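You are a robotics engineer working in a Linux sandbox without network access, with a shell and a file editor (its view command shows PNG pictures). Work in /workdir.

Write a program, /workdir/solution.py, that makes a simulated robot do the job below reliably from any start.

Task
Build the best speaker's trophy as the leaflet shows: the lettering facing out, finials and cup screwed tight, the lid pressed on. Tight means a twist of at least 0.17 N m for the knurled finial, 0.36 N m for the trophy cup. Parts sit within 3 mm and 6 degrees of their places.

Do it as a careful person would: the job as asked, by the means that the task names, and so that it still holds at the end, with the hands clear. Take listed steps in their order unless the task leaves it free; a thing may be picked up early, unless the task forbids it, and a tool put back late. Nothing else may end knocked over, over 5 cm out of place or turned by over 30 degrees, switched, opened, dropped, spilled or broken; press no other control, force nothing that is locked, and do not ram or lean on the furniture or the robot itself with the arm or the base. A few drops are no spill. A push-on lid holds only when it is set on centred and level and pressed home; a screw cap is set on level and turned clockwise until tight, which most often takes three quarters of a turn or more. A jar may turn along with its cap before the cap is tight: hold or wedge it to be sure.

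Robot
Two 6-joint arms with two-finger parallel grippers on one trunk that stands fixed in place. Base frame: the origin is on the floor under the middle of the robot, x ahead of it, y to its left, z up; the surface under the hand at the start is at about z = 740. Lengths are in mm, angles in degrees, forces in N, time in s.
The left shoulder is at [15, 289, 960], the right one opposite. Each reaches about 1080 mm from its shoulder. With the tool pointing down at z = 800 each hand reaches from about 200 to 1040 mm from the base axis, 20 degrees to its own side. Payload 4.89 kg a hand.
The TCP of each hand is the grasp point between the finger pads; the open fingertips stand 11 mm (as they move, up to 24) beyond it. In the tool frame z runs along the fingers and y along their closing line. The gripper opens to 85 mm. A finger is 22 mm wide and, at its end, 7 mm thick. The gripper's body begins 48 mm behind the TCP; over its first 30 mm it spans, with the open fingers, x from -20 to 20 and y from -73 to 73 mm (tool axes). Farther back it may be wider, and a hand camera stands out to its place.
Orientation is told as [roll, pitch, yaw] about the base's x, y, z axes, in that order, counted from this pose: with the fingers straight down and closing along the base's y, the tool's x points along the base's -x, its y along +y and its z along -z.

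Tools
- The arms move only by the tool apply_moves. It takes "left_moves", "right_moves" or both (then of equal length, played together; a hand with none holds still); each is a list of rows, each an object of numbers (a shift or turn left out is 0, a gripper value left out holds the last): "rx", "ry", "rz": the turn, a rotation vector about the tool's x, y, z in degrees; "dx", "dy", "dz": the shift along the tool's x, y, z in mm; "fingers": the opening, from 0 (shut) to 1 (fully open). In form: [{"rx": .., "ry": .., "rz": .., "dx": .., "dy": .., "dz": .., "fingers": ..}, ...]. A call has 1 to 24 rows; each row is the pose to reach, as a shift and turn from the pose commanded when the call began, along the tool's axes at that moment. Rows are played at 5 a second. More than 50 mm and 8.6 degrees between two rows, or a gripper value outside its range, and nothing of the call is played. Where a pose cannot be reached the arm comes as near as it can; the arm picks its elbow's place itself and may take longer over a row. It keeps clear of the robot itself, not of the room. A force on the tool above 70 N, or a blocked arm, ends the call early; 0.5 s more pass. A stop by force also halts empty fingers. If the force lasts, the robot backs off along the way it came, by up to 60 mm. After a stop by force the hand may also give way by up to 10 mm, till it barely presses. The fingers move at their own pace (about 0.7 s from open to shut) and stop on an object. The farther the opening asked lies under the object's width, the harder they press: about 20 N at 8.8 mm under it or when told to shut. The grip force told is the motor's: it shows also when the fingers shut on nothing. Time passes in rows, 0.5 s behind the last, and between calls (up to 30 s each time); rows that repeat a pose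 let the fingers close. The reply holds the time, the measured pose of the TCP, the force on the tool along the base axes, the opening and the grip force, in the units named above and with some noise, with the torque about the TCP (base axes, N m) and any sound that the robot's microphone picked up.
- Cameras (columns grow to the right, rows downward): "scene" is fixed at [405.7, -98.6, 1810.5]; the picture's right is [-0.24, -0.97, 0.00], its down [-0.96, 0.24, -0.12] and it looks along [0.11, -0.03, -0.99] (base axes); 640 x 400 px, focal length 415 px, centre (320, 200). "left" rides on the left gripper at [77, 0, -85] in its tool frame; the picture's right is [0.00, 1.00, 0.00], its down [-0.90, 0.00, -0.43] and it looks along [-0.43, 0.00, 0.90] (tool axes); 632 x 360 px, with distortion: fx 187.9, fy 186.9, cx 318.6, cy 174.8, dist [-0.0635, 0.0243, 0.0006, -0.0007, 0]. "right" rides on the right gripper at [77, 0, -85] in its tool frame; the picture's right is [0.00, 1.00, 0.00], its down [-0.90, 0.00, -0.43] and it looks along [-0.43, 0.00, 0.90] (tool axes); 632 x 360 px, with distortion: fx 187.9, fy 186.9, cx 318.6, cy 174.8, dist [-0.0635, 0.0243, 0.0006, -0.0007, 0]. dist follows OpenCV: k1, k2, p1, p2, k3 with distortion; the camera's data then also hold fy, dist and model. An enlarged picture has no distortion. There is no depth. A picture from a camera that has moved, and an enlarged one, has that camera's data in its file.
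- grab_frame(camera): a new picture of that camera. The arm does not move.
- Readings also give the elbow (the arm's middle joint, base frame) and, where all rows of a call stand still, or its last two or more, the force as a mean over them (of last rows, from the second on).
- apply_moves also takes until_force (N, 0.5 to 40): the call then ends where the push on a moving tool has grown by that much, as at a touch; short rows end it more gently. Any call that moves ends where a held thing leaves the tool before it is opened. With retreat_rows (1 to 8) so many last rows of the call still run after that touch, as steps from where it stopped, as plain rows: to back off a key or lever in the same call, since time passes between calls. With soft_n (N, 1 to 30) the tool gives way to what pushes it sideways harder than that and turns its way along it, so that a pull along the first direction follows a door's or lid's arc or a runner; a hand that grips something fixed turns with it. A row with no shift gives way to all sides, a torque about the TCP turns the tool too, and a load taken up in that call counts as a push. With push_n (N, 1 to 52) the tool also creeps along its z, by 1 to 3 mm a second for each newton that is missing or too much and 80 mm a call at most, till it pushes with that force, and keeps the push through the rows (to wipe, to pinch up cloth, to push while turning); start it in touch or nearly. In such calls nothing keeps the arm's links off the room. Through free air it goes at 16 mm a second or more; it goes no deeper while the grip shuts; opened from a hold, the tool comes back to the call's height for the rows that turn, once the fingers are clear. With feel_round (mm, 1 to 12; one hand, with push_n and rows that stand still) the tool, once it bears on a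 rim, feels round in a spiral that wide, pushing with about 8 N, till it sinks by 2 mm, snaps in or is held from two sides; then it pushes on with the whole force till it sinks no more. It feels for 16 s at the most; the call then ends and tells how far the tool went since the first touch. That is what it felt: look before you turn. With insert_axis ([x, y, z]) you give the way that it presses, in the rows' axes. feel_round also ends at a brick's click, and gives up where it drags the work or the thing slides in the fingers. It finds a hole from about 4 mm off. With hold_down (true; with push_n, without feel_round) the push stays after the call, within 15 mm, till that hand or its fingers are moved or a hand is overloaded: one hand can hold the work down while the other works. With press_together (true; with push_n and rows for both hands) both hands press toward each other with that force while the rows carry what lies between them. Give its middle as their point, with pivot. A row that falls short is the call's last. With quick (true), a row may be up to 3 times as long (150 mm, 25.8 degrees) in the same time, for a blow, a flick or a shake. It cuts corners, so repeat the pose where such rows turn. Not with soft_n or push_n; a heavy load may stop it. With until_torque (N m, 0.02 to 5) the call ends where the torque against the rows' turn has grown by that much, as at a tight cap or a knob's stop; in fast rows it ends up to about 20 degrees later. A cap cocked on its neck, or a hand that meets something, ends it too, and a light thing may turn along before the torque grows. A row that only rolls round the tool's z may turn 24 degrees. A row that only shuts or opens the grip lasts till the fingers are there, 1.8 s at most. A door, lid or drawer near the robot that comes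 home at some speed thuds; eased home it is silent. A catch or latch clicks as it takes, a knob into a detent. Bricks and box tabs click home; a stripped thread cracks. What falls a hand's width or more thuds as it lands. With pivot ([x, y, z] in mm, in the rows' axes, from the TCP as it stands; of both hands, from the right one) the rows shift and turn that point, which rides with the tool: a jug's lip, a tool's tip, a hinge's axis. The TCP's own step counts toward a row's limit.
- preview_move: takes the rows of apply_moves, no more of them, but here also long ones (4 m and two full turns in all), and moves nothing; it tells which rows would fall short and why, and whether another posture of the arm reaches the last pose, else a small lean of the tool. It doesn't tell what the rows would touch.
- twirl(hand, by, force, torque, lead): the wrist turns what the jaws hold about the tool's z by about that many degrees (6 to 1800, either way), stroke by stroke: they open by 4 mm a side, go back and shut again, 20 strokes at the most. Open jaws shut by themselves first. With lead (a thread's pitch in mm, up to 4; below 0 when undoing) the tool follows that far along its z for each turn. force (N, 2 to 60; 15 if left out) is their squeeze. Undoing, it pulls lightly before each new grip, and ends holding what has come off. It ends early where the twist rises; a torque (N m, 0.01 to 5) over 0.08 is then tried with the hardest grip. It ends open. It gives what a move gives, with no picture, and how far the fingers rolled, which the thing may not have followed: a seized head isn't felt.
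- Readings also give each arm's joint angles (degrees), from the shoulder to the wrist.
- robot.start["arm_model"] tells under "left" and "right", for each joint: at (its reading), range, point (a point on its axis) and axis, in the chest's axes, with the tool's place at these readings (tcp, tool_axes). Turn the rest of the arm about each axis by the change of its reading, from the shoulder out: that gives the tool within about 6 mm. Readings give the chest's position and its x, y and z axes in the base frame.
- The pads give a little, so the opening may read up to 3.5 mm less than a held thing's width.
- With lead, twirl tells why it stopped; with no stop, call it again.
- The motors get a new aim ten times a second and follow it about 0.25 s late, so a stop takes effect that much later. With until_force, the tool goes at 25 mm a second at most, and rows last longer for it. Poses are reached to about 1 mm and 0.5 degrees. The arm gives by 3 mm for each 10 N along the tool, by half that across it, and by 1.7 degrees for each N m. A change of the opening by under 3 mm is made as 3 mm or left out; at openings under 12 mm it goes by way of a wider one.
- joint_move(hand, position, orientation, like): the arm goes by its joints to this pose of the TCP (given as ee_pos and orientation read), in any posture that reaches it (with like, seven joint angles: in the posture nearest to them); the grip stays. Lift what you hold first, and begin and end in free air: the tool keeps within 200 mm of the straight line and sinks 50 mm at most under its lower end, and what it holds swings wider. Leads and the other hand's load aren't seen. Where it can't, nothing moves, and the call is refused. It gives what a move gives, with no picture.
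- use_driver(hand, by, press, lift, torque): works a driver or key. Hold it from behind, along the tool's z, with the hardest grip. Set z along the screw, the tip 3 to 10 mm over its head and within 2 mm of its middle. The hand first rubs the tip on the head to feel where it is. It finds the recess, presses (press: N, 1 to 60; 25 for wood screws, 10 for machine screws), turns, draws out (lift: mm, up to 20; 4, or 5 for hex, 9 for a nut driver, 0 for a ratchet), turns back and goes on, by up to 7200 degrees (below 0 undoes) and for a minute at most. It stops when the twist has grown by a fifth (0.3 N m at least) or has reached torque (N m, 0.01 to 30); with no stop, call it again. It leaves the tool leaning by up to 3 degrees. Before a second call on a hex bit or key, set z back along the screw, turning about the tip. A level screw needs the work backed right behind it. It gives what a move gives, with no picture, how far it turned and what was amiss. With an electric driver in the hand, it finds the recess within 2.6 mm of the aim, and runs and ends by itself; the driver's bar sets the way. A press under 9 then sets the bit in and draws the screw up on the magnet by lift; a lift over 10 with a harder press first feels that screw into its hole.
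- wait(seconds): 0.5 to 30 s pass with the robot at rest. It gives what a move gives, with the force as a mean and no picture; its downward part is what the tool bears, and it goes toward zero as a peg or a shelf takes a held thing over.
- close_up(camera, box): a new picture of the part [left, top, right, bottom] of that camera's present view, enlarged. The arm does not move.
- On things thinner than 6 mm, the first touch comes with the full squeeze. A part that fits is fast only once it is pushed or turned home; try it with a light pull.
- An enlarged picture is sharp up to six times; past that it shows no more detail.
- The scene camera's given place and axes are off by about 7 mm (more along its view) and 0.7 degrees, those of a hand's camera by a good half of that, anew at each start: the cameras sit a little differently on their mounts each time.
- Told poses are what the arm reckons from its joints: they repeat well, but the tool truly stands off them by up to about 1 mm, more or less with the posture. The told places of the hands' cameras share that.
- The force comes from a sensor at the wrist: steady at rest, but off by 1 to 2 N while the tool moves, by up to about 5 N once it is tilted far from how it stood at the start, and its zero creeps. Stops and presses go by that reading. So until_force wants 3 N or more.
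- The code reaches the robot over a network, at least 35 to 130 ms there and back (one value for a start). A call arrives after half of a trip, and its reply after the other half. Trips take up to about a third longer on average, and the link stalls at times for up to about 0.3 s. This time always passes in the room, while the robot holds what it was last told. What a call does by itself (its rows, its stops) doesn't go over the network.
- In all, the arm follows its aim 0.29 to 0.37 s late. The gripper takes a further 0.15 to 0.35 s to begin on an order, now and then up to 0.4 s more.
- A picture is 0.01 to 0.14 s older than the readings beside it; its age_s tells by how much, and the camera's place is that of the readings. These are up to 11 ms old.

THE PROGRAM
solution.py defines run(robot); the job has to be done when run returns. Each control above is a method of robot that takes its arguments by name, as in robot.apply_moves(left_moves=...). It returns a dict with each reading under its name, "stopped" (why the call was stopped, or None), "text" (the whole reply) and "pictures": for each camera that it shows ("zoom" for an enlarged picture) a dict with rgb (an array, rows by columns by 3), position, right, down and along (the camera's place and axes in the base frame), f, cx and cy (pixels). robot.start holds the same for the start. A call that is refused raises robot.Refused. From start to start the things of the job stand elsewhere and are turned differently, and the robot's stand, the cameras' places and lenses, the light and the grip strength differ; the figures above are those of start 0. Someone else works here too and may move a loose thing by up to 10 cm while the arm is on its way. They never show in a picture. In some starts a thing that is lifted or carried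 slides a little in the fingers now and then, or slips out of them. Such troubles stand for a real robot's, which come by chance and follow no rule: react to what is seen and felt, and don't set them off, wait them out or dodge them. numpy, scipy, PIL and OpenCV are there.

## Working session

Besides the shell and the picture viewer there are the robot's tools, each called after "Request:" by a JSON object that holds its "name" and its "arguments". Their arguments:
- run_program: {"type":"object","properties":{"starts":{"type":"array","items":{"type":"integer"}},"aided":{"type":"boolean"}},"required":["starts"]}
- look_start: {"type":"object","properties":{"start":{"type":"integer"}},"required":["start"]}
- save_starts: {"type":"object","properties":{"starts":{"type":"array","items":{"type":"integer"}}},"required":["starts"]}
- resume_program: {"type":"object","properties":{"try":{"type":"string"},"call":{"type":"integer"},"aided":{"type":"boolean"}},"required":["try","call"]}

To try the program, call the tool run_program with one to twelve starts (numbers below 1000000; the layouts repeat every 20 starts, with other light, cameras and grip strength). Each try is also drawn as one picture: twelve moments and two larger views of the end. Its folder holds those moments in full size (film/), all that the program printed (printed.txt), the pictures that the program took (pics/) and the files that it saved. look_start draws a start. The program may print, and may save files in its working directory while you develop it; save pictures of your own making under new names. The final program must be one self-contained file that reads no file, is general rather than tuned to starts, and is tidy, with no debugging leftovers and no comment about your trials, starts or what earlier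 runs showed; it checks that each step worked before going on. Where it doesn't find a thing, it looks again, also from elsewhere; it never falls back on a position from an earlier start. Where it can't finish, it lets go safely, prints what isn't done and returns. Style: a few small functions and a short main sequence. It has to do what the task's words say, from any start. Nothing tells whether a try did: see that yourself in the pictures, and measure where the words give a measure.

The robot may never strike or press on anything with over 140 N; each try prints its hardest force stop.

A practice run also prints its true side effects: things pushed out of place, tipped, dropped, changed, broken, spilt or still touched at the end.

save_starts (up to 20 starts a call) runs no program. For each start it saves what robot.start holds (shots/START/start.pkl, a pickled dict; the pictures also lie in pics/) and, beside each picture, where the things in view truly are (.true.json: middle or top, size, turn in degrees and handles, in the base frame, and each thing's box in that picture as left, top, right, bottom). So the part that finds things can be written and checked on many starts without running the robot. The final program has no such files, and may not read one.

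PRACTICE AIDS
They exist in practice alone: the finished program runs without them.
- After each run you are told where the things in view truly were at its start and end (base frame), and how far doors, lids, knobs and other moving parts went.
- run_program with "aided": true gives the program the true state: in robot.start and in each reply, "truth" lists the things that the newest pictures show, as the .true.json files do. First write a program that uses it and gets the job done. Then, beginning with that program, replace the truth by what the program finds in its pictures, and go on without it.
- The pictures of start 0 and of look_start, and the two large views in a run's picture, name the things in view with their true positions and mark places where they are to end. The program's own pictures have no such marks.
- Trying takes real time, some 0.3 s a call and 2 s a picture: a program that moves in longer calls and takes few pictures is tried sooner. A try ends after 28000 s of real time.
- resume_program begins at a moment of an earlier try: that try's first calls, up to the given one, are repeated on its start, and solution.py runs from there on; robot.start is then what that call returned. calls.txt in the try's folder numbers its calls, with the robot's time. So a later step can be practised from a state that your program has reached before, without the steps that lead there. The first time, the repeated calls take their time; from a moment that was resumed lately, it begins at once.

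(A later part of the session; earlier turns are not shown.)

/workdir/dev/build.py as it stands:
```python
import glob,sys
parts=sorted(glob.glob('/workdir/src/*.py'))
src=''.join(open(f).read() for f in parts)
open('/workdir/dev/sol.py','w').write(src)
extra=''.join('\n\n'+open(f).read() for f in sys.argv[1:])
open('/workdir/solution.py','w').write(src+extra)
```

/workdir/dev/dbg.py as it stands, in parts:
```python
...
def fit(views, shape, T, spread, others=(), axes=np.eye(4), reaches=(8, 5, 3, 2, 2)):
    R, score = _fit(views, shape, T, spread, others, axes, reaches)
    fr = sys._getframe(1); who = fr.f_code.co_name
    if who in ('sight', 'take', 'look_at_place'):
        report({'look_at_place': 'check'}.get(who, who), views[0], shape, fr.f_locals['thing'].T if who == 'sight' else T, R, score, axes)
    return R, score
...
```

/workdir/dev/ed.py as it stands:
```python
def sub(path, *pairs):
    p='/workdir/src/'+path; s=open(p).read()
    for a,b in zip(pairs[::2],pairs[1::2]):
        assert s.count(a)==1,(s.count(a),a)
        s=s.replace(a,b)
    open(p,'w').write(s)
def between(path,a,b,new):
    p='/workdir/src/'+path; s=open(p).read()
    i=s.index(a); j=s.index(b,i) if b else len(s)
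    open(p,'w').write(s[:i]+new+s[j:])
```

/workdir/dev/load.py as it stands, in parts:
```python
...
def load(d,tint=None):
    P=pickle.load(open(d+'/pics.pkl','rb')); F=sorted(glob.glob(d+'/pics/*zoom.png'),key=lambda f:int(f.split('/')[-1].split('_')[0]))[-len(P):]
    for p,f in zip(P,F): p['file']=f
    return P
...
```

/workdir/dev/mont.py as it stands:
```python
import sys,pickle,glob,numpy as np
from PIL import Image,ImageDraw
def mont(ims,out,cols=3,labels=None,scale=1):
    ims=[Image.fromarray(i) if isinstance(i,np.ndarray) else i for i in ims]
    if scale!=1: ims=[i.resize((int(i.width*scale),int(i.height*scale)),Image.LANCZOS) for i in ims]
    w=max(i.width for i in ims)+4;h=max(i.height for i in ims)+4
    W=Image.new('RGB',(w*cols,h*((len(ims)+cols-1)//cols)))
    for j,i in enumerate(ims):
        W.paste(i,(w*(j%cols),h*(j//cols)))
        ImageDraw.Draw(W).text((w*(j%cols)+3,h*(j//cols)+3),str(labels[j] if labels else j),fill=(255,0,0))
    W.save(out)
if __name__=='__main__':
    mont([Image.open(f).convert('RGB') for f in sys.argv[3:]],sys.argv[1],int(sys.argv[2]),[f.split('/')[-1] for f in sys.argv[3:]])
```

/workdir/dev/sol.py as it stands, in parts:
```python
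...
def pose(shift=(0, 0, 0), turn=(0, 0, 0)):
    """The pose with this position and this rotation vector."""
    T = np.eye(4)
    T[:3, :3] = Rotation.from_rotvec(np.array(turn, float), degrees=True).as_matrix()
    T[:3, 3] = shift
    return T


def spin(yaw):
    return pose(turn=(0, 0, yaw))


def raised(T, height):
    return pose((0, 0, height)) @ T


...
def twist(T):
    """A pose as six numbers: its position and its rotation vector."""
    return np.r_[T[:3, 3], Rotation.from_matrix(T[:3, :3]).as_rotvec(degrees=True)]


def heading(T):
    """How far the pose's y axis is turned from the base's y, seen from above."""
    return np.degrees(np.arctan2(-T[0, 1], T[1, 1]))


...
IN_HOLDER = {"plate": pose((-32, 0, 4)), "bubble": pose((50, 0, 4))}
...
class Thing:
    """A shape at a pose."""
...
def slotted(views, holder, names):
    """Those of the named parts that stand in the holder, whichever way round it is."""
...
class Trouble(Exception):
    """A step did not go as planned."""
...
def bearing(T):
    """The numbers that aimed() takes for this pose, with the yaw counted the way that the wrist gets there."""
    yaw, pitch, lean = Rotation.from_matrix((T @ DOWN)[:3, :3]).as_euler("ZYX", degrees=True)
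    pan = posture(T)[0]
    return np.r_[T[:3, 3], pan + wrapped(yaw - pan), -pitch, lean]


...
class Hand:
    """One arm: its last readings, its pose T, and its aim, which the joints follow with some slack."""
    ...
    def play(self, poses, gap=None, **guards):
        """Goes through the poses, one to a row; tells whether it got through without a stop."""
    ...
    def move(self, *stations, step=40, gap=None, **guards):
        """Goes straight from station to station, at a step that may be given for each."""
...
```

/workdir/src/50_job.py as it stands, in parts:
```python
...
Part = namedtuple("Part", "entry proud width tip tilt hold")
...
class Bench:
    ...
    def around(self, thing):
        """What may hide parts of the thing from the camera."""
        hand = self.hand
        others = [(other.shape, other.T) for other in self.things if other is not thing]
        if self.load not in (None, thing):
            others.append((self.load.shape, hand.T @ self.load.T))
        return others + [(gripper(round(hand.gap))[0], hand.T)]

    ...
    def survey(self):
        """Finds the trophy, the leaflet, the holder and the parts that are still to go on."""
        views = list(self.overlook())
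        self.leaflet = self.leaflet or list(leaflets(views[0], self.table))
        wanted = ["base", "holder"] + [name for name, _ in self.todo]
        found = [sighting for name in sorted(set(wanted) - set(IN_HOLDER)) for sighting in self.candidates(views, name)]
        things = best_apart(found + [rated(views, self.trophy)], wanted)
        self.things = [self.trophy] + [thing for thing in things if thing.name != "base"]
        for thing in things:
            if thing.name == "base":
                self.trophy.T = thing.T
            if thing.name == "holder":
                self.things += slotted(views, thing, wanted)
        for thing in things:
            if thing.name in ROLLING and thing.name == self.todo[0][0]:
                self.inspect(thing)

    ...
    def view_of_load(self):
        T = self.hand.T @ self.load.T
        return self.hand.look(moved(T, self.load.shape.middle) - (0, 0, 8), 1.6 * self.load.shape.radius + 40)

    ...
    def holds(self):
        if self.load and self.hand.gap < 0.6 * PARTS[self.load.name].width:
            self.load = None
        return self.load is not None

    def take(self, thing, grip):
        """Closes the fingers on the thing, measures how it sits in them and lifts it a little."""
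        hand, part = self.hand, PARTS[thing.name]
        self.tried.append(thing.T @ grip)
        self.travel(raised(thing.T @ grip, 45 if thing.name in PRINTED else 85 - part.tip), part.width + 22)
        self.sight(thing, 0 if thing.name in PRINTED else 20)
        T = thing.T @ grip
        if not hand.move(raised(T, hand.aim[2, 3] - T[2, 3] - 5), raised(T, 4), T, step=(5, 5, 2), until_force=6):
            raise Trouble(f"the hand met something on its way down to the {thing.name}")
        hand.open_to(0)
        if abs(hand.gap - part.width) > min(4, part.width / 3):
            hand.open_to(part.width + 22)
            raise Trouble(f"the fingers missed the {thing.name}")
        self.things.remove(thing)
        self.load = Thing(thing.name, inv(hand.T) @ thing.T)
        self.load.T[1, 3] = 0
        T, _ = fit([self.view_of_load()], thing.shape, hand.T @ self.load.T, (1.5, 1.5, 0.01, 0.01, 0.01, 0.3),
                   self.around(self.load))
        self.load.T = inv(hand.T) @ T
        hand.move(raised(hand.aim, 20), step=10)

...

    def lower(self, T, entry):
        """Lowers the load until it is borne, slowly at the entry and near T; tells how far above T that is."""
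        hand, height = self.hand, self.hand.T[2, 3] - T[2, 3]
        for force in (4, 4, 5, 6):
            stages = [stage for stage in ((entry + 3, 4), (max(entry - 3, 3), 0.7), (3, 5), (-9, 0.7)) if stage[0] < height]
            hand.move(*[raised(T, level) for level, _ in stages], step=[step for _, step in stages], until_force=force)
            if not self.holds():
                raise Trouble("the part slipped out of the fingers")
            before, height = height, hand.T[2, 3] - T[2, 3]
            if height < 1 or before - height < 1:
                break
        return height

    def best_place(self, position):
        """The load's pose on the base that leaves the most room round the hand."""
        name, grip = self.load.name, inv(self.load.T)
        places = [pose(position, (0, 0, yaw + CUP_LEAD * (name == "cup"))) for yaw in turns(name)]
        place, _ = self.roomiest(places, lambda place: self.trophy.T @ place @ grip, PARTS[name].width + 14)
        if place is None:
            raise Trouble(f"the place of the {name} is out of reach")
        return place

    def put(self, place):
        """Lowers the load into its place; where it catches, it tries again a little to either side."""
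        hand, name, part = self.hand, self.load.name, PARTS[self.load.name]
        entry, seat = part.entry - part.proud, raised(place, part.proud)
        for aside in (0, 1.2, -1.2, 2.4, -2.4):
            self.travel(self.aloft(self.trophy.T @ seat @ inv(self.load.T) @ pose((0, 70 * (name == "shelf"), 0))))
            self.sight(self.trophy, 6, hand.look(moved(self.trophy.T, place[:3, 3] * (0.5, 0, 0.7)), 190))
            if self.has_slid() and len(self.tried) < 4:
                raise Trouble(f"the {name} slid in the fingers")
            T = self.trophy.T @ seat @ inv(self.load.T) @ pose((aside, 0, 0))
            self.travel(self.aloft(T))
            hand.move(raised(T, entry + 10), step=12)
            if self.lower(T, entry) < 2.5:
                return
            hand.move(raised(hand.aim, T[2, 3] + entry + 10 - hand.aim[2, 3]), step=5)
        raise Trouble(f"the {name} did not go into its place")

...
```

```bash
cd /workdir; sed -n '/# lower 7.8/,/TROUBLE in put/p' runs/015_start80/log.txt | grep -E 'lower|put' | cut -c1-170; cd dev; cat load.py; python - <<'EOF'
from load import *
for d in ('../runs/015_start80','../runs/015_start73'):
    P=pickle.load(open(d+'/pics.pkl','rb'))
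    for p in P[14:19]:
        print(p['n'],bearing(p['T']).round(1),[(t['name'][:8],t['centre'],t['yaw'],t['tilt']) for t in p['truth'] if t['name'] in('engraved plate','trophy base')])
EOF
```

```text
  # lower 7.8
t111.5 put 599.2 -151.3 828.4 99.3 -0.2 0.3 g3.9/29 F 0.0 0.7 -0.5 Q -0.10 0.00 0.00 j-86 
t118.7 put 599.3 -152.7 828.5 99.3 -0.2 0.3 g3.9/29 F -0.5 0.2 0.1 Q 0.00 -0.08 0.02 j-86 
t121.9 lower 598.9 -152.5 817.1 99.3 -0.2 0.3 g3.9/29 F -0.1 0.1 0.3 Q 0.12 0.06 0.04 j-86 !! stopped in row 13 TOUCH
t123.6 lower 598.7 -152.4 816.9 99.3 -0.2 0.3 g3.9/29 F 0.2 0.5 -0.4 Q 0.06 0.07 0.02 j-86 !! stopped in row 5 TOUCH
  # lower 7.9
t125.3 put 599.2 -152.7 828.9 99.3 -0.2 0.3 g3.9/29 F -0.7 0.0 -0.8 Q 0.00 -0.11 0.01 j-86 
t132.8 put 598.3 -150.4 828.0 99.3 -0.2 0.3 g3.9/29 F -0.7 0.5 -0.6 Q -0.06 -0.10 0.03 j-86 
t135.9 lower 598.2 -150.7 816.7 99.3 -0.2 0.3 g3.9/29 F -0.7 -0.3 0.9 Q 0.03 -0.09 0.02 j-86 !! stopped in row 13 TOUCH
t137.4 lower 598.1 -150.8 816.6 99.3 -0.2 0.3 g3.9/29 F -0.4 -0.3 0.8 Q 0.05 -0.01 0.05 j-86 !! stopped in row 4 TOUCH
  # lower 7.6
t139.1 put 598.4 -150.2 828.4 99.3 -0.2 0.3 g3.9/29 F 0.2 0.3 -0.9 Q -0.05 0.04 0.00 j-85 
t146.8 put 599.1 -153.7 827.9 99.3 -0.2 0.3 g3.9/29 F -0.2 0.6 0.2 Q -0.07 -0.03 0.01 j-86 
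t149.5 lower 598.7 -153.7 818.0 99.3 -0.3 0.3 g3.9/29 F 0.0 0.2 1.4 Q -0.08 -0.02 0.02 j-86 !! stopped in row 11 TOUCH
t151.0 lower 598.6 -153.6 818.0 99.2 -0.3 0.2 g3.9/29 F -0.1 0.3 0.6 Q -0.01 -0.02 0.01 j-86 !! stopped in row 5 TOUCH
  # lower 9.0
t152.7 put 598.8 -153.9 828.5 99.2 -0.3 0.2 g3.9/28 F -0.3 0.2 -1.2 Q -0.02 -0.05 0.00 j-86 
t160.1 put 597.8 -149.2 828.6 99.2 -0.3 0.2 g3.9/29 F -0.1 0.5 -0.2 Q -0.08 -0.01 0.03 j-85 
t162.9 lower 598.0 -149.4 817.6 99.2 -0.3 0.2 g3.9/29 F -0.1 -0.3 0.6 Q -0.05 -0.05 0.00 j-85 !! stopped in row 11 TOUCH
t164.3 lower 598.1 -149.4 817.6 99.2 -0.4 0.2 g3.9/29 F -0.8 -0.2 0.6 Q -0.11 -0.15 0.01 j-85 !! stopped in row 4 TOUCH
  # lower 8.6
t166.0 put 598.1 -149.5 829.1 99.2 -0.3 0.2 g3.9/29 F 0.1 0.3 -0.8 Q -0.02 0.00 0.01 j-85 
  # TROUBLE in put the plate did not go into its place
import pickle,glob,sys,time
from sol import *
from mont import mont
from PIL import Image
np.set_printoptions(precision=2,suppress=True,linewidth=220)
NAMES = {'trophy base':'base','plate holder':'holder','column foot':'foot','trophy column':'column','marble shelf':'shelf','short riser':'riser','knurled finial':'finial','trophy cup':'cup','trophy lid':'lid','engraved plate':'plate','speech bubble':'bubble'}
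def load(d,tint=None):
    P=pickle.load(open(d+'/pics.pkl','rb')); F=sorted(glob.glob(d+'/pics/*zoom.png'),key=lambda f:int(f.split('/')[-1].split('_')[0]))[-len(P):]
    for p,f in zip(P,F): p['file']=f
    return P
def view(p,lens):
    return View(dict(p['pic'],rgb=np.array(Image.open(p['file']).convert('RGB'))),lens,p['T'][:3,3])
def lens_of(P,cal=True):
    lens=Lens(); view(P[0],lens)
    if cal: lens.mount,lens.scale=P[-1]['mount'],P[-1]['scale']
    return lens
def truth(p):
    return [(NAMES[t['name']],pose(t['centre'][:2]+[t['foot_top_z'][0]],(0,0,t['yaw'])),t) for t in p['truth'] if t['name'] in NAMES]
def draw(v,items,scale=1):
    im=np.clip(v.rgb,0,255).astype(np.uint8)
    im=cv2.resize(im,None,fx=scale,fy=scale,interpolation=cv2.INTER_CUBIC)
    for shape,T,*o in items:
        for u,w in v.outline(shape,T,o[0] if o else (),4)[2]:
            im[int((w+.5)*scale),int((u+.5)*scale)]=(255,0,255)
    return im
14 [ 754.  -149.9  827.7   94.8   -0.1    0.1] [('trophy b', [630.0, -146.0, 806.0], -80.0, 0), ('engraved', [754.0, -150.0, 761.0], -85.0, 0)]
15 [ 754.9 -149.7  782.    94.8   -0.1    0.1] [('trophy b', [630.0, -146.0, 806.0], -80.0, 0), ('engraved', [755.0, -150.0, 761.0], -85.0, 0)]
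16 [ 598.6 -151.3  948.    99.3   -0.2    0.3] [('trophy b', [630.0, -146.0, 806.0], -80.0, 0), ('engraved', [598.0, -152.0, 927.0], -81.0, 0)]
17 [ 598.6 -151.3  948.    99.3   -0.2    0.3] [('trophy b', [630.0, -146.0, 806.0], -80.0, 0), ('engraved', [599.0, -152.0, 927.0], -81.0, 0)]
18 [ 599.1 -151.5  948.3   99.3   -0.2    0.3] [('trophy b', [630.0, -146.0, 806.0], -80.0, 0), ('engraved', [599.0, -152.0, 927.0], -81.0, 0)]
14 [698.4 -81.5 828.1  94.4   0.2   0.1] [('trophy b', [562.0, -127.0, 806.0], 90.0, 0), ('engraved', [697.0, -82.0, 761.0], -86.0, 0)]
15 [698.3 -82.2 783.   94.4   0.2   0.1] [('trophy b', [562.0, -127.0, 806.0], 90.0, 0), ('engraved', [698.0, -81.0, 761.0], -86.0, 0)]
16 [ 596.3 -126.7  949.   -90.     0.2    0. ] [('trophy b', [562.0, -127.0, 806.0], 90.0, 0), ('engraved', [596.0, -127.0, 927.0], 90.0, 0)]
17 [ 596.3 -126.7  949.   -90.     0.2    0. ] [('trophy b', [562.0, -127.0, 806.0], 90.0, 0), ('engraved', [596.0, -127.0, 927.0], 90.0, 0)]
18 [ 595.8 -126.5  949.2  -90.     0.2    0. ] [('trophy b', [562.0, -127.0, 806.0], 90.0, 0), ('engraved', [595.0, -127.0, 924.0], 90.0, 0)]
```

```bash
cd /workdir; ls runs/015_start80 | head -40; cat dev/mont.py
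```

```text
calls.txt
film
film.png
log.txt
n013_sight_plate.jpg
n014_sight_plate.jpg
n015_take_plate.jpg
n016_sight_base.jpg
n017_still_plate.jpg
n018_sight_base.jpg
n019_still_plate.jpg
n020_sight_base.jpg
n021_still_plate.jpg
n022_sight_base.jpg
n023_still_plate.jpg
n024_sight_base.jpg
n025_still_plate.jpg
n026_still_plate.jpg
pics
pics.pkl
printed.txt
solution.py
state0.pkl
import sys,pickle,glob,numpy as np
from PIL import Image,ImageDraw
def mont(ims,out,cols=3,labels=None,scale=1):
    ims=[Image.fromarray(i) if isinstance(i,np.ndarray) else i for i in ims]
    if scale!=1: ims=[i.resize((int(i.width*scale),int(i.height*scale)),Image.LANCZOS) for i in ims]
    w=max(i.width for i in ims)+4;h=max(i.height for i in ims)+4
    W=Image.new('RGB',(w*cols,h*((len(ims)+cols-1)//cols)))
    for j,i in enumerate(ims):
        W.paste(i,(w*(j%cols),h*(j//cols)))
        ImageDraw.Draw(W).text((w*(j%cols)+3,h*(j//cols)+3),str(labels[j] if labels else j),fill=(255,0,0))
    W.save(out)
if __name__=='__main__':
    mont([Image.open(f).convert('RGB') for f in sys.argv[3:]],sys.argv[1],int(sys.argv[2]),[f.split('/')[-1] for f in sys.argv[3:]])
```

```bash
cd /workdir; grep -l soft_n dev/*.py runs/*/solution.py tmp/src_012/* 2>/dev/null | head; grep -n -A22 'def lower' tmp/src_012/50_job.py | head -50; grep find_base runs/015_start80/log.txt; grep -n '' runs/015_start80/calls.txt | sed -n 36,50p | cut -c1-150; cd dev; python mont.py ../tmp/m.png 2 ../runs/015_start80/n015* ../runs/015_start80/n016* ../runs/015_start73/n017* ../runs/015_start73/n019*
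```

```text
193:    def lower(self, place, entry):
194-        """Lowers the load into its place, feeling for the way if it catches; tells how much too high it is."""
195-        hand, T = self.hand, place @ inv(self.load.T)
196-        heights = (entry + 8, entry + 2, max(entry - 5, 0), min(max(entry - 5, 0), 4), 0)
197-        hand.move(*[raised(T, height) for height in heights], step=(5, 3, 1.5, 5, 1.5), until_force=6)
198-        if self.holds() and hand.T[2, 3] - T[2, 3] > 2.5:
199-            hand.play([hand.aim] * 2, push_n=10, feel_round=4, insert_axis=(-hand.T[2, :3]).round(3).tolist())
200-        if not self.holds():
201-            raise Trouble("the part slipped out of the fingers")
202-        return hand.T[2, 3] - T[2, 3]
203-
204-    def put(self, position):
205-        """Sets the load on the trophy; gives its pose on the base."""
206-        hand, part = self.hand, PARTS[self.load.name]
207-        point = (position[0] / 2, 0, 0.7 * position[2])
208-        for _ in range(3):
209-            place = self.best_place(position)
210-            hover = raised(place, part.entry + (14 if part.tilt else 25)) @ inv(self.load.T)
211-            self.travel(self.aloft(self.trophy.T @ hover))
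212-            self.look_in_hand(0.01)
213-            if not self.sight(self.trophy, 6, hand.look(moved(self.trophy.T, point), 190)):
214-                self.survey()
215-                continue
  # find_base (array([-3.08,  1.38,  5.02, -0.06, -0.24, -0.76]), np.float64(1.0032), array([ 630.59, -146.34,  740.15,   -0.  ,   -0.  ,  -80.22]))
36:36 99.9 s apply_moves
37:37 99.9 s close_up
38:38 100.5 s close_up
39:39 102.3 s apply_moves
40:40 105.4 s apply_moves
41:41 108.4 s apply_moves
42:42 109.8 s apply_moves
43:43 111.5 s apply_moves
44:44 113.2 s apply_moves
45:45 113.2 s close_up
46:46 113.8 s close_up
47:47 115.6 s apply_moves
48:48 118.7 s apply_moves
49:49 121.9 s apply_moves
50:50 123.6 s apply_moves
```

View /workdir/tmp/m.png

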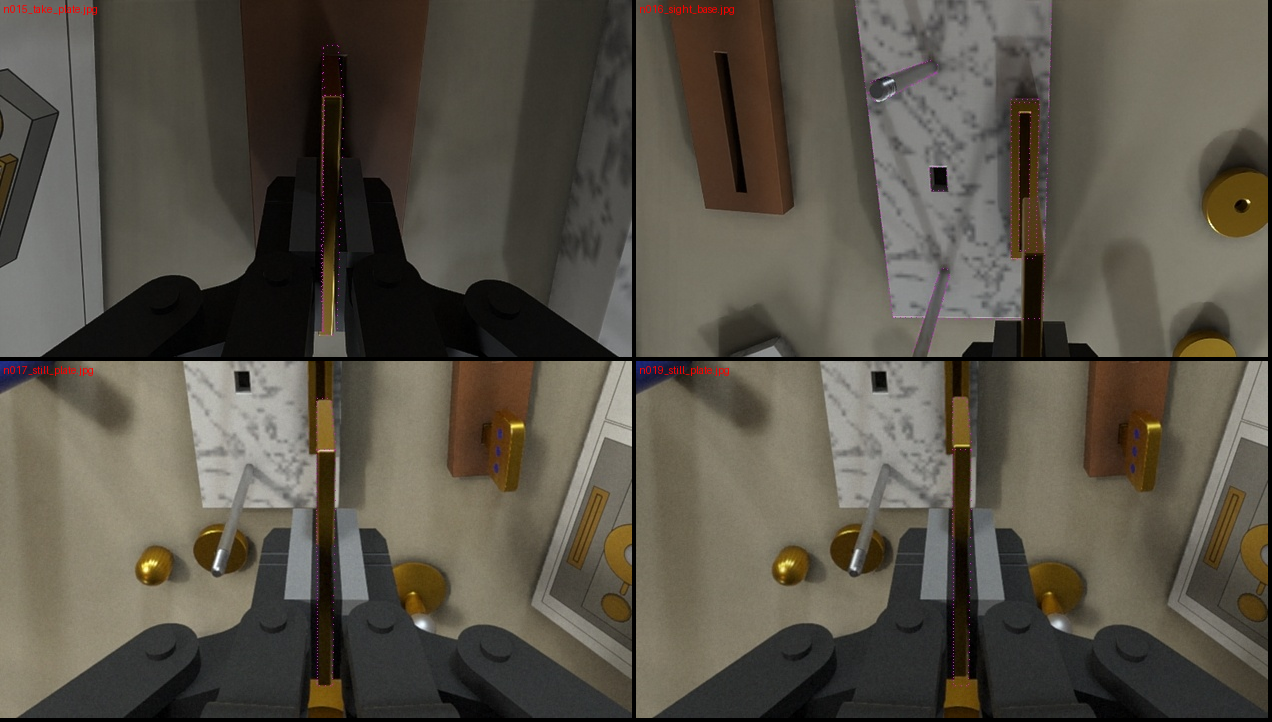

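```bash
cd /workdir; cat > dev/x7.py <<'EOF'
def run(robot):
    hand = Hand(robot, 'right')
    top = hand.T.copy(); top[:3, 3] = (598.6, -151.3, 824); seat = raised(top, -15)
    def rows(T, a, b, step): return [raised(T, h) for h in np.arange(a, b, -step)]
    def A(T): hand.play(rows(T, 14, -2, .7), until_force=10)
    def B(T): hand.play(rows(T, 14, -2, .7), until_force=8, soft_n=1)
    def B2(T): hand.play(rows(T, 14, -2, .7), until_force=8, soft_n=2)
    def C(T):
        hand.play(rows(T, 14, 9, .7), until_force=4); hand.play([hand.aim] * 12, push_n=6, soft_n=1)
    def D(T):
        hand.play(rows(T, 14, 9, .7), until_force=4); hand.play([hand.aim] * 2, push_n=6, feel_round=2)
    for name, f in dict(A=A, B=B, B2=B2, C=C, D=D).items():
        for off in ((0, 0, 0), (0, 1, 0), (0, -1, 0), (0, -2, 0), (1.2, -.5, 0), (0, -.5, -1)):
            T = seat @ pose((off[0], off[1], 0), (0, 0, off[2]))
            hand.move(raised(T, 15), step=5)
            f(T)
            print(name, off, 'h %.1f' % (hand.T[2, 3] - seat[2, 3]), 'at', twist(inv(seat) @ hand.T).round(1), hand.stopped and hand.stopped[:30])
            hand.move(raised(hand.T, top[2, 3] - hand.T[2, 3]), step=4)
EOF
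python dev/build.py dev/dbg.py dev/x7.py
```

```text
(no output)
```

Request:
{"name": "resume_program", "arguments": {"try": "015_start80", "call": 40, "aided": true}}

```text
start 80: the program ran to its end; ended at 374 s after 102 calls; force stops 0; side effects: tr plate is still touched; picture: runs/016_start80/film.png
truly, at the start (base frame, mm): trophy base middle [630.0, -146.0, 806.0], turned -80.0 degrees; engraved plate middle [754.0, -150.0, 761.0], turned -85.0 degrees; speech bubble middle [761.0, -232.0, 771.0], turned -85.0 degrees; column foot middle [454.0, -45.0, 745.0], turned 59.0 degrees; trophy column middle [458.0, 41.0, 774.0], turned 145.0 degrees; column foot middle [471.0, -154.0, 745.0], turned 67.0 degrees; trophy column middle [591.0, 126.0, 774.0], turned 146.0 degrees; marble shelf middle [721.0, 67.0, 762.0], turned 122.0 degrees; short riser middle [650.0, -294.0, 751.0], turned -70.0 degrees; knurled finial middle [678.0, -384.0, 753.0], turned -76.0 degrees; knurled finial middle [499.0, -414.0, 753.0], turned 44.0 degrees; trophy cup middle [624.0, -507.0, 769.0], turned -18.0 degrees; trophy lid middle [562.0, -312.0, 769.0], turned 46.0 degrees; plate holder middle [757.0, -182.0, 748.0], turned -85.0 degrees
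truly, at the end (base frame, mm): trophy base middle [629.0, -147.0, 806.0], turned -80.0 degrees; engraved plate middle [597.0, -153.0, 803.0], turned -80.0 degrees; speech bubble middle [761.0, -232.0, 771.0], turned -85.0 degrees; column foot middle [454.0, -45.0, 745.0], turned 59.0 degrees; trophy column middle [458.0, 41.0, 774.0], turned 145.0 degrees; column foot middle [471.0, -154.0, 745.0], turned 67.0 degrees; trophy column middle [591.0, 126.0, 774.0], turned 146.0 degrees; marble shelf middle [721.0, 67.0, 762.0], turned 122.0 degrees; short riser middle [650.0, -294.0, 751.0], turned -70.0 degrees; knurled finial middle [678.0, -384.0, 753.0], turned -76.0 degrees; knurled finial middle [499.0, -414.0, 753.0], turned 44.0 degrees; trophy cup middle [624.0, -507.0, 769.0], turned -18.0 degrees; trophy lid middle [562.0, -312.0, 769.0], turned 46.0 degrees; plate holder middle [757.0, -182.0, 748.0], turned -85.0 degrees; leaflet middle [917.0, -184.0, 873.0], turned -95.0 degrees
A (0, 0, 0) h 7.1 at [-0.3  0.3 -7.1 -0.2 -0.3 -0.1] stopped in row 17 (right hand)
A (0, 1, 0) h 0.2 at [-0.1  1.1 -0.2  0.3 -0.1 -0.1] None
A (0, -1, 0) h 8.0 at [-0.4 -0.2 -8.   0.1 -0.3 -0.2] stopped in row 17 (right hand)
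A (0, -2, 0) h 9.2 at [ 0.1 -2.8 -9.2  0.2 -0.2 -0.2] stopped in row 16 (right hand)
A (1.2, -0.5, 0) h 7.9 at [ 1.1 -0.3 -7.9  0.2 -0.3 -0.2] stopped in row 17 (right hand)
A (0, -0.5, -1) h 7.7 at [ 0.4  0.1 -7.7 -0.1 -0.1 -0.6] stopped in row 17 (right hand)
B (0, 0, 0) h 0.0 at [-0.2  0.7  0.   0.3 -0.2 -0.2] None
B (0, 1, 0) h 0.1 at [-0.2  1.1 -0.1  0.4 -0.2 -0.2] None
B (0, -1, 0) h 0.0 at [ 0.  -0.8 -0.  -2.1 -0.2 -0.4] None
B (0, -2, 0) h 8.4 at [ 0.2 -0.9 -8.4 -0.5 -0.4 -0.3] stopped in row 14 (right hand)
B (1.2, -0.5, 0) h 7.7 at [ 1.   0.  -7.7  0.  -0.3 -0.3] stopped in row 16 (right hand)
B (0, -0.5, -1) h 0.4 at [-0.5  0.6 -0.4 -0.1  0.2 -1.2] None
B2 (0, 0, 0) h 0.0 at [-0.2  0.6  0.  -0.1  0.  -0.2] None
B2 (0, 1, 0) h 0.2 at [ 0.5  0.9 -0.2 -0.1 -0.1 -0.2] None
B2 (0, -1, 0) h 7.8 at [-0.7  0.  -7.8 -0.2 -0.3 -0.3] stopped in row 15 (right hand)
B2 (0, -2, 0) h 8.9 at [-0.1 -2.1 -8.9 -0.1 -0.2 -0.3] stopped in row 14 (right hand)
B2 (1.2, -0.5, 0) h 8.0 at [ 1.2 -0.3 -8.  -0.2 -0.3 -0.3] stopped in row 16 (right hand)
B2 (0, -0.5, -1) h 6.9 at [ 0.7  0.4 -6.9 -0.2  0.1 -1.1] stopped in row 17 (right hand)
C (0, 0, 0) h 0.0 at [ 0.2  0.2  0.  -0.4 -0.2 -0.1] None
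C (0, 1, 0) h 0.2 at [ 0.1  0.8 -0.2  0.   0.  -0.2] None
C (0, -1, 0) h 0.0 at [ 0.5  0.2  0.  -0.9 -0.3 -0.4] None
C (0, -2, 0) h -0.2 at [ 0.4  0.1  0.2 -0.4 -0.4 -0.2] None
C (1.2, -0.5, 0) h -0.1 at [ 0.8  0.6  0.1 -0.3 -0.5 -0.5] None
C (0, -0.5, -1) h 0.3 at [ 0.4  0.4 -0.3 -0.5 -0.2 -1. ] None
D (0, 0, 0) h -0.4 at [-0.2  1.6  0.4 -0.3 -0.2 -0.3] None
D (0, 1, 0) h -0.4 at [-0.3  1.5  0.4 -0.5 -0.2 -0.5] stopped in row 2 (right hand):
D (0, -1, 0) h -0.6 at [ 0.7  1.9  0.6  0.  -0.2 -0.5] stopped in row 2 (right hand):
D (0, -2, 0) h -0.5 at [ 0.7  2.1  0.5 -0.2 -0.6 -0.2] stopped in row 2 (right hand):
D (1.2, -0.5, 0) h -0.6 at [ 1.   1.8  0.6 -0.2 -0.6 -0.3] stopped in row 2 (right hand):
D (0, -0.5, -1) h -0.7 at [ 0.6  1.3  0.7 -0.8 -0.5 -0.7] stopped in row 2 (right hand):
```

```bash
cd /workdir; cat dev/ed.py; grep -E '# [0-9]+ take' runs/015_start66/log.txt; grep -B1 -A4 -E 'lower (6.9|-2.7)' runs/015_start66/log.txt | cut -c1-170; sed -n '/===== lid/,$p' runs/015_start66/log.txt | grep -E 'lower|press' | cut -c1-200
```

```text
def sub(path, *pairs):
    p='/workdir/src/'+path; s=open(p).read()
    for a,b in zip(pairs[::2],pairs[1::2]):
        assert s.count(a)==1,(s.count(a),a)
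        s=s.replace(a,b)
    open(p,'w').write(s)
def between(path,a,b,new):
    p='/workdir/src/'+path; s=open(p).read()
    i=s.index(a); j=s.index(b,i) if b else len(s)
    open(p,'w').write(s[:i]+new+s[j:])
  # 15 take plate 0.87 d [-0.1 -0.2 -0. ] yaw 0.1 rot 0.0
  # 22 take bubble 0.83 d [ 0.1 -0.4 -0. ] yaw 0.2 rot 0.0
  # 28 take foot 0.84 d [-0.2  0.1 -0. ] yaw 0.0 rot 0.0
  # 34 take foot 0.84 d [ 0.  -0.1 -0. ] yaw 0.0 rot 0.0
  # 40 take column 0.79 d [ 0.2  0.  -0. ] yaw 0.0 rot 0.0
  # 46 take column 0.89 d [ 0.1  0.1 -0. ] yaw 0.0 rot 0.0
  # 59 take shelf 0.83 d [0.1 0.2 0. ] yaw 0.0 rot 0.0
  # 62 take shelf 0.85 d [-0.6 -0.5 -0. ] yaw 0.0 rot 0.0
  # 68 take finial 0.78 d [ 0.1  0.2 -0. ] yaw -0.0 rot 0.0
  # 76 take finial 0.71 d [-0.  -0.1 -0. ] yaw -0.0 rot 0.0
  # 82 take riser 0.63 d [-0.  -0.2  0. ] yaw 0.0 rot 0.0
  # 88 take cup 0.75 d [-0.2  0.1 -0. ] yaw -0.1 rot 0.0
  # 94 take lid 0.77 d [-0.1 -0.1 -0. ] yaw -0.0 rot 0.0
t464.9 lower 568.5 -36.1 899.6 31.1 0.3 -0.1 g24.3/29 F -0.2 -0.6 -0.2 Q -0.01 -0.01 0.02 j-6 !! stopped in row 5 TOUCH
  # lower 6.9
t466.7 put 568.8 -35.7 911.0 31.1 0.3 -0.1 g24.3/30 F 0.2 0.0 -0.5 Q -0.04 0.02 -0.02 j-6 
t468.2 trave 568.7 -35.7 955.2 31.1 0.3 -0.1 g24.3/30 F 0.1 0.3 -0.4 Q -0.08 0.00 0.00 j-6 
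  # 71 sight trophy 0.80 d [ 0.1  0.1 -0. ] yaw 0.0 rot 0.0
  # 72 still finial 0.68 d [0. 0. 0.] yaw 0.0 rot 0.0
--
t879.4 lower 570.1 -90.2 974.4 16.1 0.3 0.3 g20.3/29 F -0.3 0.3 1.5 Q -0.10 -0.13 0.00 j4 !! stopped in row 20 TOUCH
  # lower -2.7
  # put 
t881.1 press 570.4 -90.1 974.2 16.1 0.4 0.3 g20.3/30 F -1.3 -0.3 9.4 Q -0.12 -0.10 0.01 j4 
t882.8 press 570.8 -90.2 974.1 16.1 0.4 0.3 g20.3/30 F -1.8 -1.0 15.8 Q -0.10 -0.06 0.02 j4 
t884.5 press 570.5 -90.4 973.0 16.2 0.7 0.3 g20.3/30 F -4.4 -2.9 24.0 Q 0.03 -0.06 0.05 j4 !! heard: snap
t879.4 lower 570.1 -90.2 974.4 16.1 0.3 0.3 g20.3/29 F -0.3 0.3 1.5 Q -0.10 -0.13 0.00 j4 !! stopped in row 20 TOUCH
  # lower -2.7
t881.1 press 570.4 -90.1 974.2 16.1 0.4 0.3 g20.3/30 F -1.3 -0.3 9.4 Q -0.12 -0.10 0.01 j4 
t882.8 press 570.8 -90.2 974.1 16.1 0.4 0.3 g20.3/30 F -1.8 -1.0 15.8 Q -0.10 -0.06 0.02 j4 
t884.5 press 570.5 -90.4 973.0 16.2 0.7 0.3 g20.3/30 F -4.4 -2.9 24.0 Q 0.03 -0.06 0.05 j4 !! heard: snap
t886.2 press 570.4 -90.4 973.0 16.2 0.5 0.3 g20.3/30 F -1.7 -1.1 8.7 Q 0.02 -0.14 0.05 j4 
  # press 
```

```bash
cd /workdir; for d in runs/012_start*; do sed -n '/===== lid/,$p' $d/log.txt | grep -E '# lower|snap' | cut -c1-110; done; grep -n '"lid"' tmp/src_012/50_job.py | head -2; sed -n '/===== finial/,/lower 6.9/p' runs/015_start66/log.txt | cut -c1-150 | tail -12;  sed -n '/lower 6.9/,/lower 0.4/p' runs/015_start66/log.txt | cut -c1-150 | tail -4
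```

```text
  # lower -0.7
t803.0 press 537.1 -86.1 973.1 1.3 0.6 -0.2 g20.4/45 F -5.3 -2.9 23.7 Q -0.11 0.03 0.08 j21 !! heard: snap
  # lower 0.5
t757.1 press 578.0 -94.8 972.8 -4.5 0.5 0.1 g20.4/41 F -4.8 -3.0 23.7 Q 0.03 0.04 0.05 j24 !! heard: snap
  # lower 0.4
t807.1 press 605.1 -86.6 972.1 -0.5 0.5 0.3 g20.5/28 F 0.2 -2.1 22.3 Q 0.00 0.13 0.05 j20 !! heard: snap
  # lower 0.2
t803.4 press 546.0 -117.0 970.3 -5.2 0.7 0.1 g20.8/24 F -6.2 -3.3 31.8 Q -0.07 0.06 -0.01 j24 !! heard: snap
  # lower -0.4
t684.5 press 458.5 -68.6 971.5 -3.1 0.5 0.3 g20.0/26 F -1.8 -2.6 21.3 Q -0.06 -0.05 0.06 j30 !! heard: snap
17:    "lid": Part(7, 3.5, 21, 17, 0),
22:    ("finial", (55, 12, 118)), ("riser", (0, 12, 118)), ("cup", (0, 12, 140)), ("lid", (0, 12, 191.5)),
t881.1 press 570.4 -90.1 974.2 16.1 0.4 0.3 g20.3/30 F -1.3 -0.3 9.4 Q -0.12 -0.10 0.01 j4 
t882.8 press 570.8 -90.2 974.1 16.1 0.4 0.3 g20.3/30 F -1.8 -1.0 15.8 Q -0.10 -0.06 0.02 j4 
t884.5 press 570.5 -90.4 973.0 16.2 0.7 0.3 g20.3/30 F -4.4 -2.9 24.0 Q 0.03 -0.06 0.05 j4 !! heard: snap
t886.2 press 570.4 -90.4 973.0 16.2 0.5 0.3 g20.3/30 F -1.7 -1.1 8.7 Q 0.02 -0.14 0.05 j4 
  # press 
t888.1 open_ 570.3 -90.5 973.0 16.2 0.5 0.4 g34.8/0 F -0.3 -0.2 0.2 Q 0.00 -0.08 0.00 j4 
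t889.8 let_g 569.5 -90.1 1019.5 16.3 0.6 0.4 g34.8/0 F 0.3 0.0 -0.4 Q -0.05 0.01 -0.02 j4 
t891.8 trave 470.4 -92.5 1126.9 1.5 15.1 0.1 g34.8/0 F -0.1 0.1 -1.0 Q -0.02 -0.06 0.01 j24 
  # 98 sight trophy 0.66 d [-0.1  0.   0. ] yaw 0.0 rot 0.0
  # 98 check lid 0.71 d [ 0.1  0.4 -0.4] yaw 0.1 rot 0.0
  # check 
t894.2 run 470.3 -93.0 1156.4 1.5 15.0 0.1 g34.8/0 F 0.2 0.5 -1.1 Q -0.08 -0.04 -0.03 j24 
t470.9 trave 567.7 -36.0 955.8 31.1 0.3 -0.1 g24.3/30 F 0.4 0.2 -0.5 Q -0.06 0.04 0.00 j-6 
t472.8 put 568.2 -36.1 911.1 31.1 0.3 -0.1 g24.3/30 F 0.4 0.5 0.2 Q -0.09 0.03 0.02 j-6 
t476.9 lower 568.1 -36.3 893.1 31.1 0.3 -0.1 g24.3/30 F 0.0 0.5 0.0 Q -0.12 0.03 0.01 j-6 !! stopped in row 17 TOUCH
  # lower 0.4
```

```bash
cd /workdir/dev; python - <<'EOF'
from ed import *
sub('50_job.py',
'"lid": Part(7, 3.5,', '"lid": Part(7, 1,',
'''        self.load = Thing(thing.name, inv(hand.T) @ thing.T)
        self.load.T[1, 3] = 0
        T, _ = fit([self.view_of_load()], thing.shape, hand.T @ self.load.T, (1.5, 1.5, 0.01, 0.01, 0.01, 0.3),
                   self.around(self.load))
''','''        self.load = Thing(thing.name, inv(grip))
        self.load.T[::2, 3] = (inv(hand.T) @ thing.T)[::2, 3]
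        T, _ = fit([self.view_of_load()], thing.shape, hand.T @ self.load.T, (1.5, 0.01, 0.01, 0.001, 0.001, 0.001),
                   self.around(self.load), spin(heading(hand.T)))
''',
'''            if self.lower(T, entry) < 2.5:
''','''            if self.lower(T, entry) < np.clip(entry - 3.5, 2.5, 10):
''',
'''        self.things = [self.trophy] + [thing for thing in things if thing.name != "base"]
''','''        stood_aside = [thing for thing in self.things if thing.name in IN_HOLDER and thing.T[2, 3] < self.table + 1]
        self.things = [self.trophy] + stood_aside + [thing for thing in things if thing.name != "base"]
''',
'''slotted(views, thing, wanted)''','''slotted(views, thing, set(wanted) - {other.name for other in stood_aside})''')
between('50_job.py','    def lower(self','    def best_place','''    def lower(self, T, entry):
        """Lowers the load toward T and eases it in where it catches; tells how far above T it is borne."""
        hand, height = self.hand, self.hand.T[2, 3] - T[2, 3]
        for _ in range(4):
            stages = [stage for stage in ((entry + 3, 4), (max(entry - 3, 3), 0.7), (3, 5), (-9, 0.7)) if stage[0] < height]
            hand.move(*[raised(T, level) for level, _ in stages], step=[step for _, step in stages], until_force=4)
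            caught = hand.T[2, 3] - T[2, 3]
            if caught > 1 and self.holds():
                hand.play([hand.aim] * 10, push_n=6, soft_n=1, insert_axis=(-hand.T[2, :3]).round(3).tolist())
            if not self.holds():
                raise Trouble("the part slipped out of the fingers")
            height = hand.T[2, 3] - T[2, 3]
            if height < 1 or caught - height < 1:
                break
            T = raised(hand.aim, -height)
        return height

''')
EOF
cd ..; python dev/build.py dev/dbg.py; cd dev; OMP_NUM_THREADS=1 python dry.py 3
```

```text
3  pla2/7 bub9/8 foo*/3 foo*/4 col*/10 col*/11 she*/* fin*/5 fin*/5 ris7/5 cup*/* lid*/12 t579 j171 d798 leaf51 cpu18
```

Request:
{"name": "run_program", "arguments": {"starts": [80,73,65], "aided": true}}

```text
start 80: the program ran to its end; ended at 935 s after 354 calls; force stops 0; side effects: none; picture: runs/017_start80/film.png
truly, at the start (base frame, mm): trophy base middle [630.0, -146.0, 806.0], turned -80.0 degrees; engraved plate middle [754.0, -150.0, 761.0], turned -85.0 degrees; speech bubble middle [761.0, -232.0, 771.0], turned -85.0 degrees; column foot middle [454.0, -45.0, 745.0], turned 59.0 degrees; trophy column middle [458.0, 41.0, 774.0], turned 145.0 degrees; column foot middle [471.0, -154.0, 745.0], turned 67.0 degrees; trophy column middle [591.0, 126.0, 774.0], turned 146.0 degrees; marble shelf middle [721.0, 67.0, 762.0], turned 122.0 degrees; short riser middle [650.0, -294.0, 751.0], turned -70.0 degrees; knurled finial middle [678.0, -384.0, 753.0], turned -76.0 degrees; knurled finial middle [499.0, -414.0, 753.0], turned 44.0 degrees; trophy cup middle [624.0, -507.0, 769.0], turned -18.0 degrees; trophy lid middle [562.0, -312.0, 769.0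], turned 46.0 degrees; plate holder middle [757.0, -182.0, 748.0], turned -85.0 degrees
truly, at the end (base frame, mm): trophy base middle [631.0, -146.0, 806.0], turned -80.0 degrees; engraved plate middle [598.0, -152.0, 788.0], turned -81.0 degrees; speech bubble middle [642.0, -144.0, 783.0], turned -80.0 degrees; column foot middle [634.0, -90.0, 773.0], turned 149.0 degrees; trophy column middle [651.0, -198.0, 812.0], turned 53.0 degrees; column foot middle [652.0, -198.0, 773.0], turned 1.0 degrees; trophy column middle [633.0, -90.0, 812.0], turned -177.0 degrees; marble shelf middle [642.0, -145.0, 868.0], turned 99.0 degrees; short riser middle [642.0, -144.0, 869.0], turned -15.0 degrees; knurled finial middle [652.0, -198.0, 871.0], turned -75.0 degrees; knurled finial middle [633.0, -90.0, 871.0], turned 94.0 degrees; trophy cup middle [642.0, -145.0, 909.0], turned -81.0 degrees; trophy lid middle [642.0, -145.0, 960.0], turned 58.0 degrees
Trying the shelf again: the arm did not get through: stopped in row 5 (right hand): the held thing left the tool; the commanded pose is now the measured one.
Trying the finial again: the finial slid in the fingers.
The trophy is built.

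start 73: the program ran to its end; ended at 1050 s after 376 calls; force stops 0; side effects: none; picture: runs/017_start73/film.png
truly, at the start (base frame, mm): trophy base middle [562.0, -127.0, 806.0], turned 90.0 degrees; engraved plate middle [697.0, -82.0, 761.0], turned -86.0 degrees; speech bubble middle [703.0, -163.0, 771.0], turned -86.0 degrees; column foot middle [521.0, -262.0, 745.0], turned -93.0 degrees; trophy column middle [415.0, -114.0, 774.0], turned 161.0 degrees; column foot middle [543.0, 98.0, 745.0], turned -151.0 degrees; trophy column middle [498.0, 200.0, 774.0], turned 148.0 degrees; marble shelf middle [702.0, 97.0, 762.0], turned -106.0 degrees; short riser middle [504.0, -373.0, 751.0], turned -135.0 degrees; knurled finial middle [470.0, -274.0, 753.0], turned 176.0 degrees; knurled finial middle [473.0, -89.0, 753.0], turned -73.0 degrees; trophy cup middle [597.0, -393.0, 769.0], turned -159.0 degrees; trophy lid middle [667.0, -300.0, 769.0], turned 155.0 degrees; plate holder middle [699.0, -113.0, 748.0], turned -86.0 degrees; leaflet middle [871.0, -110.0, 873.0], turned -93.0 degrees
truly, at the end (base frame, mm): trophy base middle [562.0, -127.0, 806.0], turned 90.0 degrees; engraved plate middle [596.0, -126.0, 788.0], turned 90.0 degrees; speech bubble middle [551.0, -126.0, 783.0], turned 90.0 degrees; column foot middle [551.0, -72.0, 773.0], turned 137.0 degrees; trophy column middle [551.0, -182.0, 812.0], turned 178.0 degrees; column foot middle [551.0, -181.0, 773.0], turned -140.0 degrees; trophy column middle [550.0, -72.0, 812.0], turned 163.0 degrees; marble shelf middle [551.0, -127.0, 868.0], turned -89.0 degrees; short riser middle [550.0, -127.0, 869.0], turned -92.0 degrees; knurled finial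 middle [550.0, -72.0, 871.0], turned -177.0 degrees; knurled finial middle [551.0, -182.0, 871.0], turned -104.0 degrees; trophy cup middle [551.0, -127.0, 909.0], turned -95.0 degrees; trophy lid middle [551.0, -127.0, 960.0], turned 171.0 degrees
Trying the foot again: the foot slid in the fingers.
Trying the foot again: the foot slid in the fingers.
Trying the finial again: the fingers missed the finial.
The trophy is built.

start 65: the program ran to its end; ended at 918 s after 328 calls; force stops 0; side effects: none; picture: runs/017_start65/film.png
truly, at the start (base frame, mm): trophy base middle [515.0, -180.0, 806.0], turned -162.0 degrees; engraved plate middle [685.0, -214.0, 761.0], turned -74.0 degrees; speech bubble middle [708.0, -293.0, 771.0], turned -74.0 degrees; column foot middle [470.0, -340.0, 745.0], turned -85.0 degrees; trophy column middle [413.0, -37.0, 774.0], turned 27.0 degrees; column foot middle [637.0, 21.0, 745.0], turned 82.0 degrees; trophy column middle [441.0, 74.0, 774.0], turned -83.0 degrees; marble shelf middle [708.0, -35.0, 762.0], turned -89.0 degrees; short riser middle [414.0, -421.0, 751.0], turned -31.0 degrees; knurled finial middle [618.0, -289.0, 753.0], turned 5.0 degrees; knurled finial middle [328.0, -388.0, 753.0], turned 155.0 degrees; trophy cup middle [556.0, -427.0, 769.0], turned 126.0 degrees; trophy lid middle [665.0, -473.0, 769.0], turned 50.0 degrees; plate holder middle [694.0, -245.0, 748.0], turned -74.0 degrees
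truly, at the end (base frame, mm): trophy base middle [515.0, -180.0, 806.0], turned -162.0 degrees; engraved plate middle [504.0, -149.0, 788.0], turned -162.0 degrees; speech bubble middle [519.0, -192.0, 783.0], turned -162.0 degrees; column foot middle [466.0, -208.0, 773.0], turned -83.0 degrees; trophy column middle [571.0, -175.0, 812.0], turned 16.0 degrees; column foot middle [571.0, -174.0, 773.0], turned 84.0 degrees; trophy column middle [467.0, -208.0, 812.0], turned -123.0 degrees; marble shelf middle [519.0, -192.0, 868.0], turned -162.0 degrees; short riser middle [519.0, -191.0, 869.0], turned 16.0 degrees; knurled finial middle [571.0, -175.0, 871.0], turned 17.0 degrees; knurled finial middle [466.0, -209.0, 871.0], turned -164.0 degrees; trophy cup middle [519.0, -192.0, 909.0], turned -160.0 degrees; trophy lid middle [519.0, -192.0, 960.0], turned 83.0 degrees; lamp reflector middle [513.0, 663.0, 748.0], turned -180.0 degrees
Trying the foot again: no foot was found.
Trying the cup again: the cup is not where it was.
The trophy is built.
```

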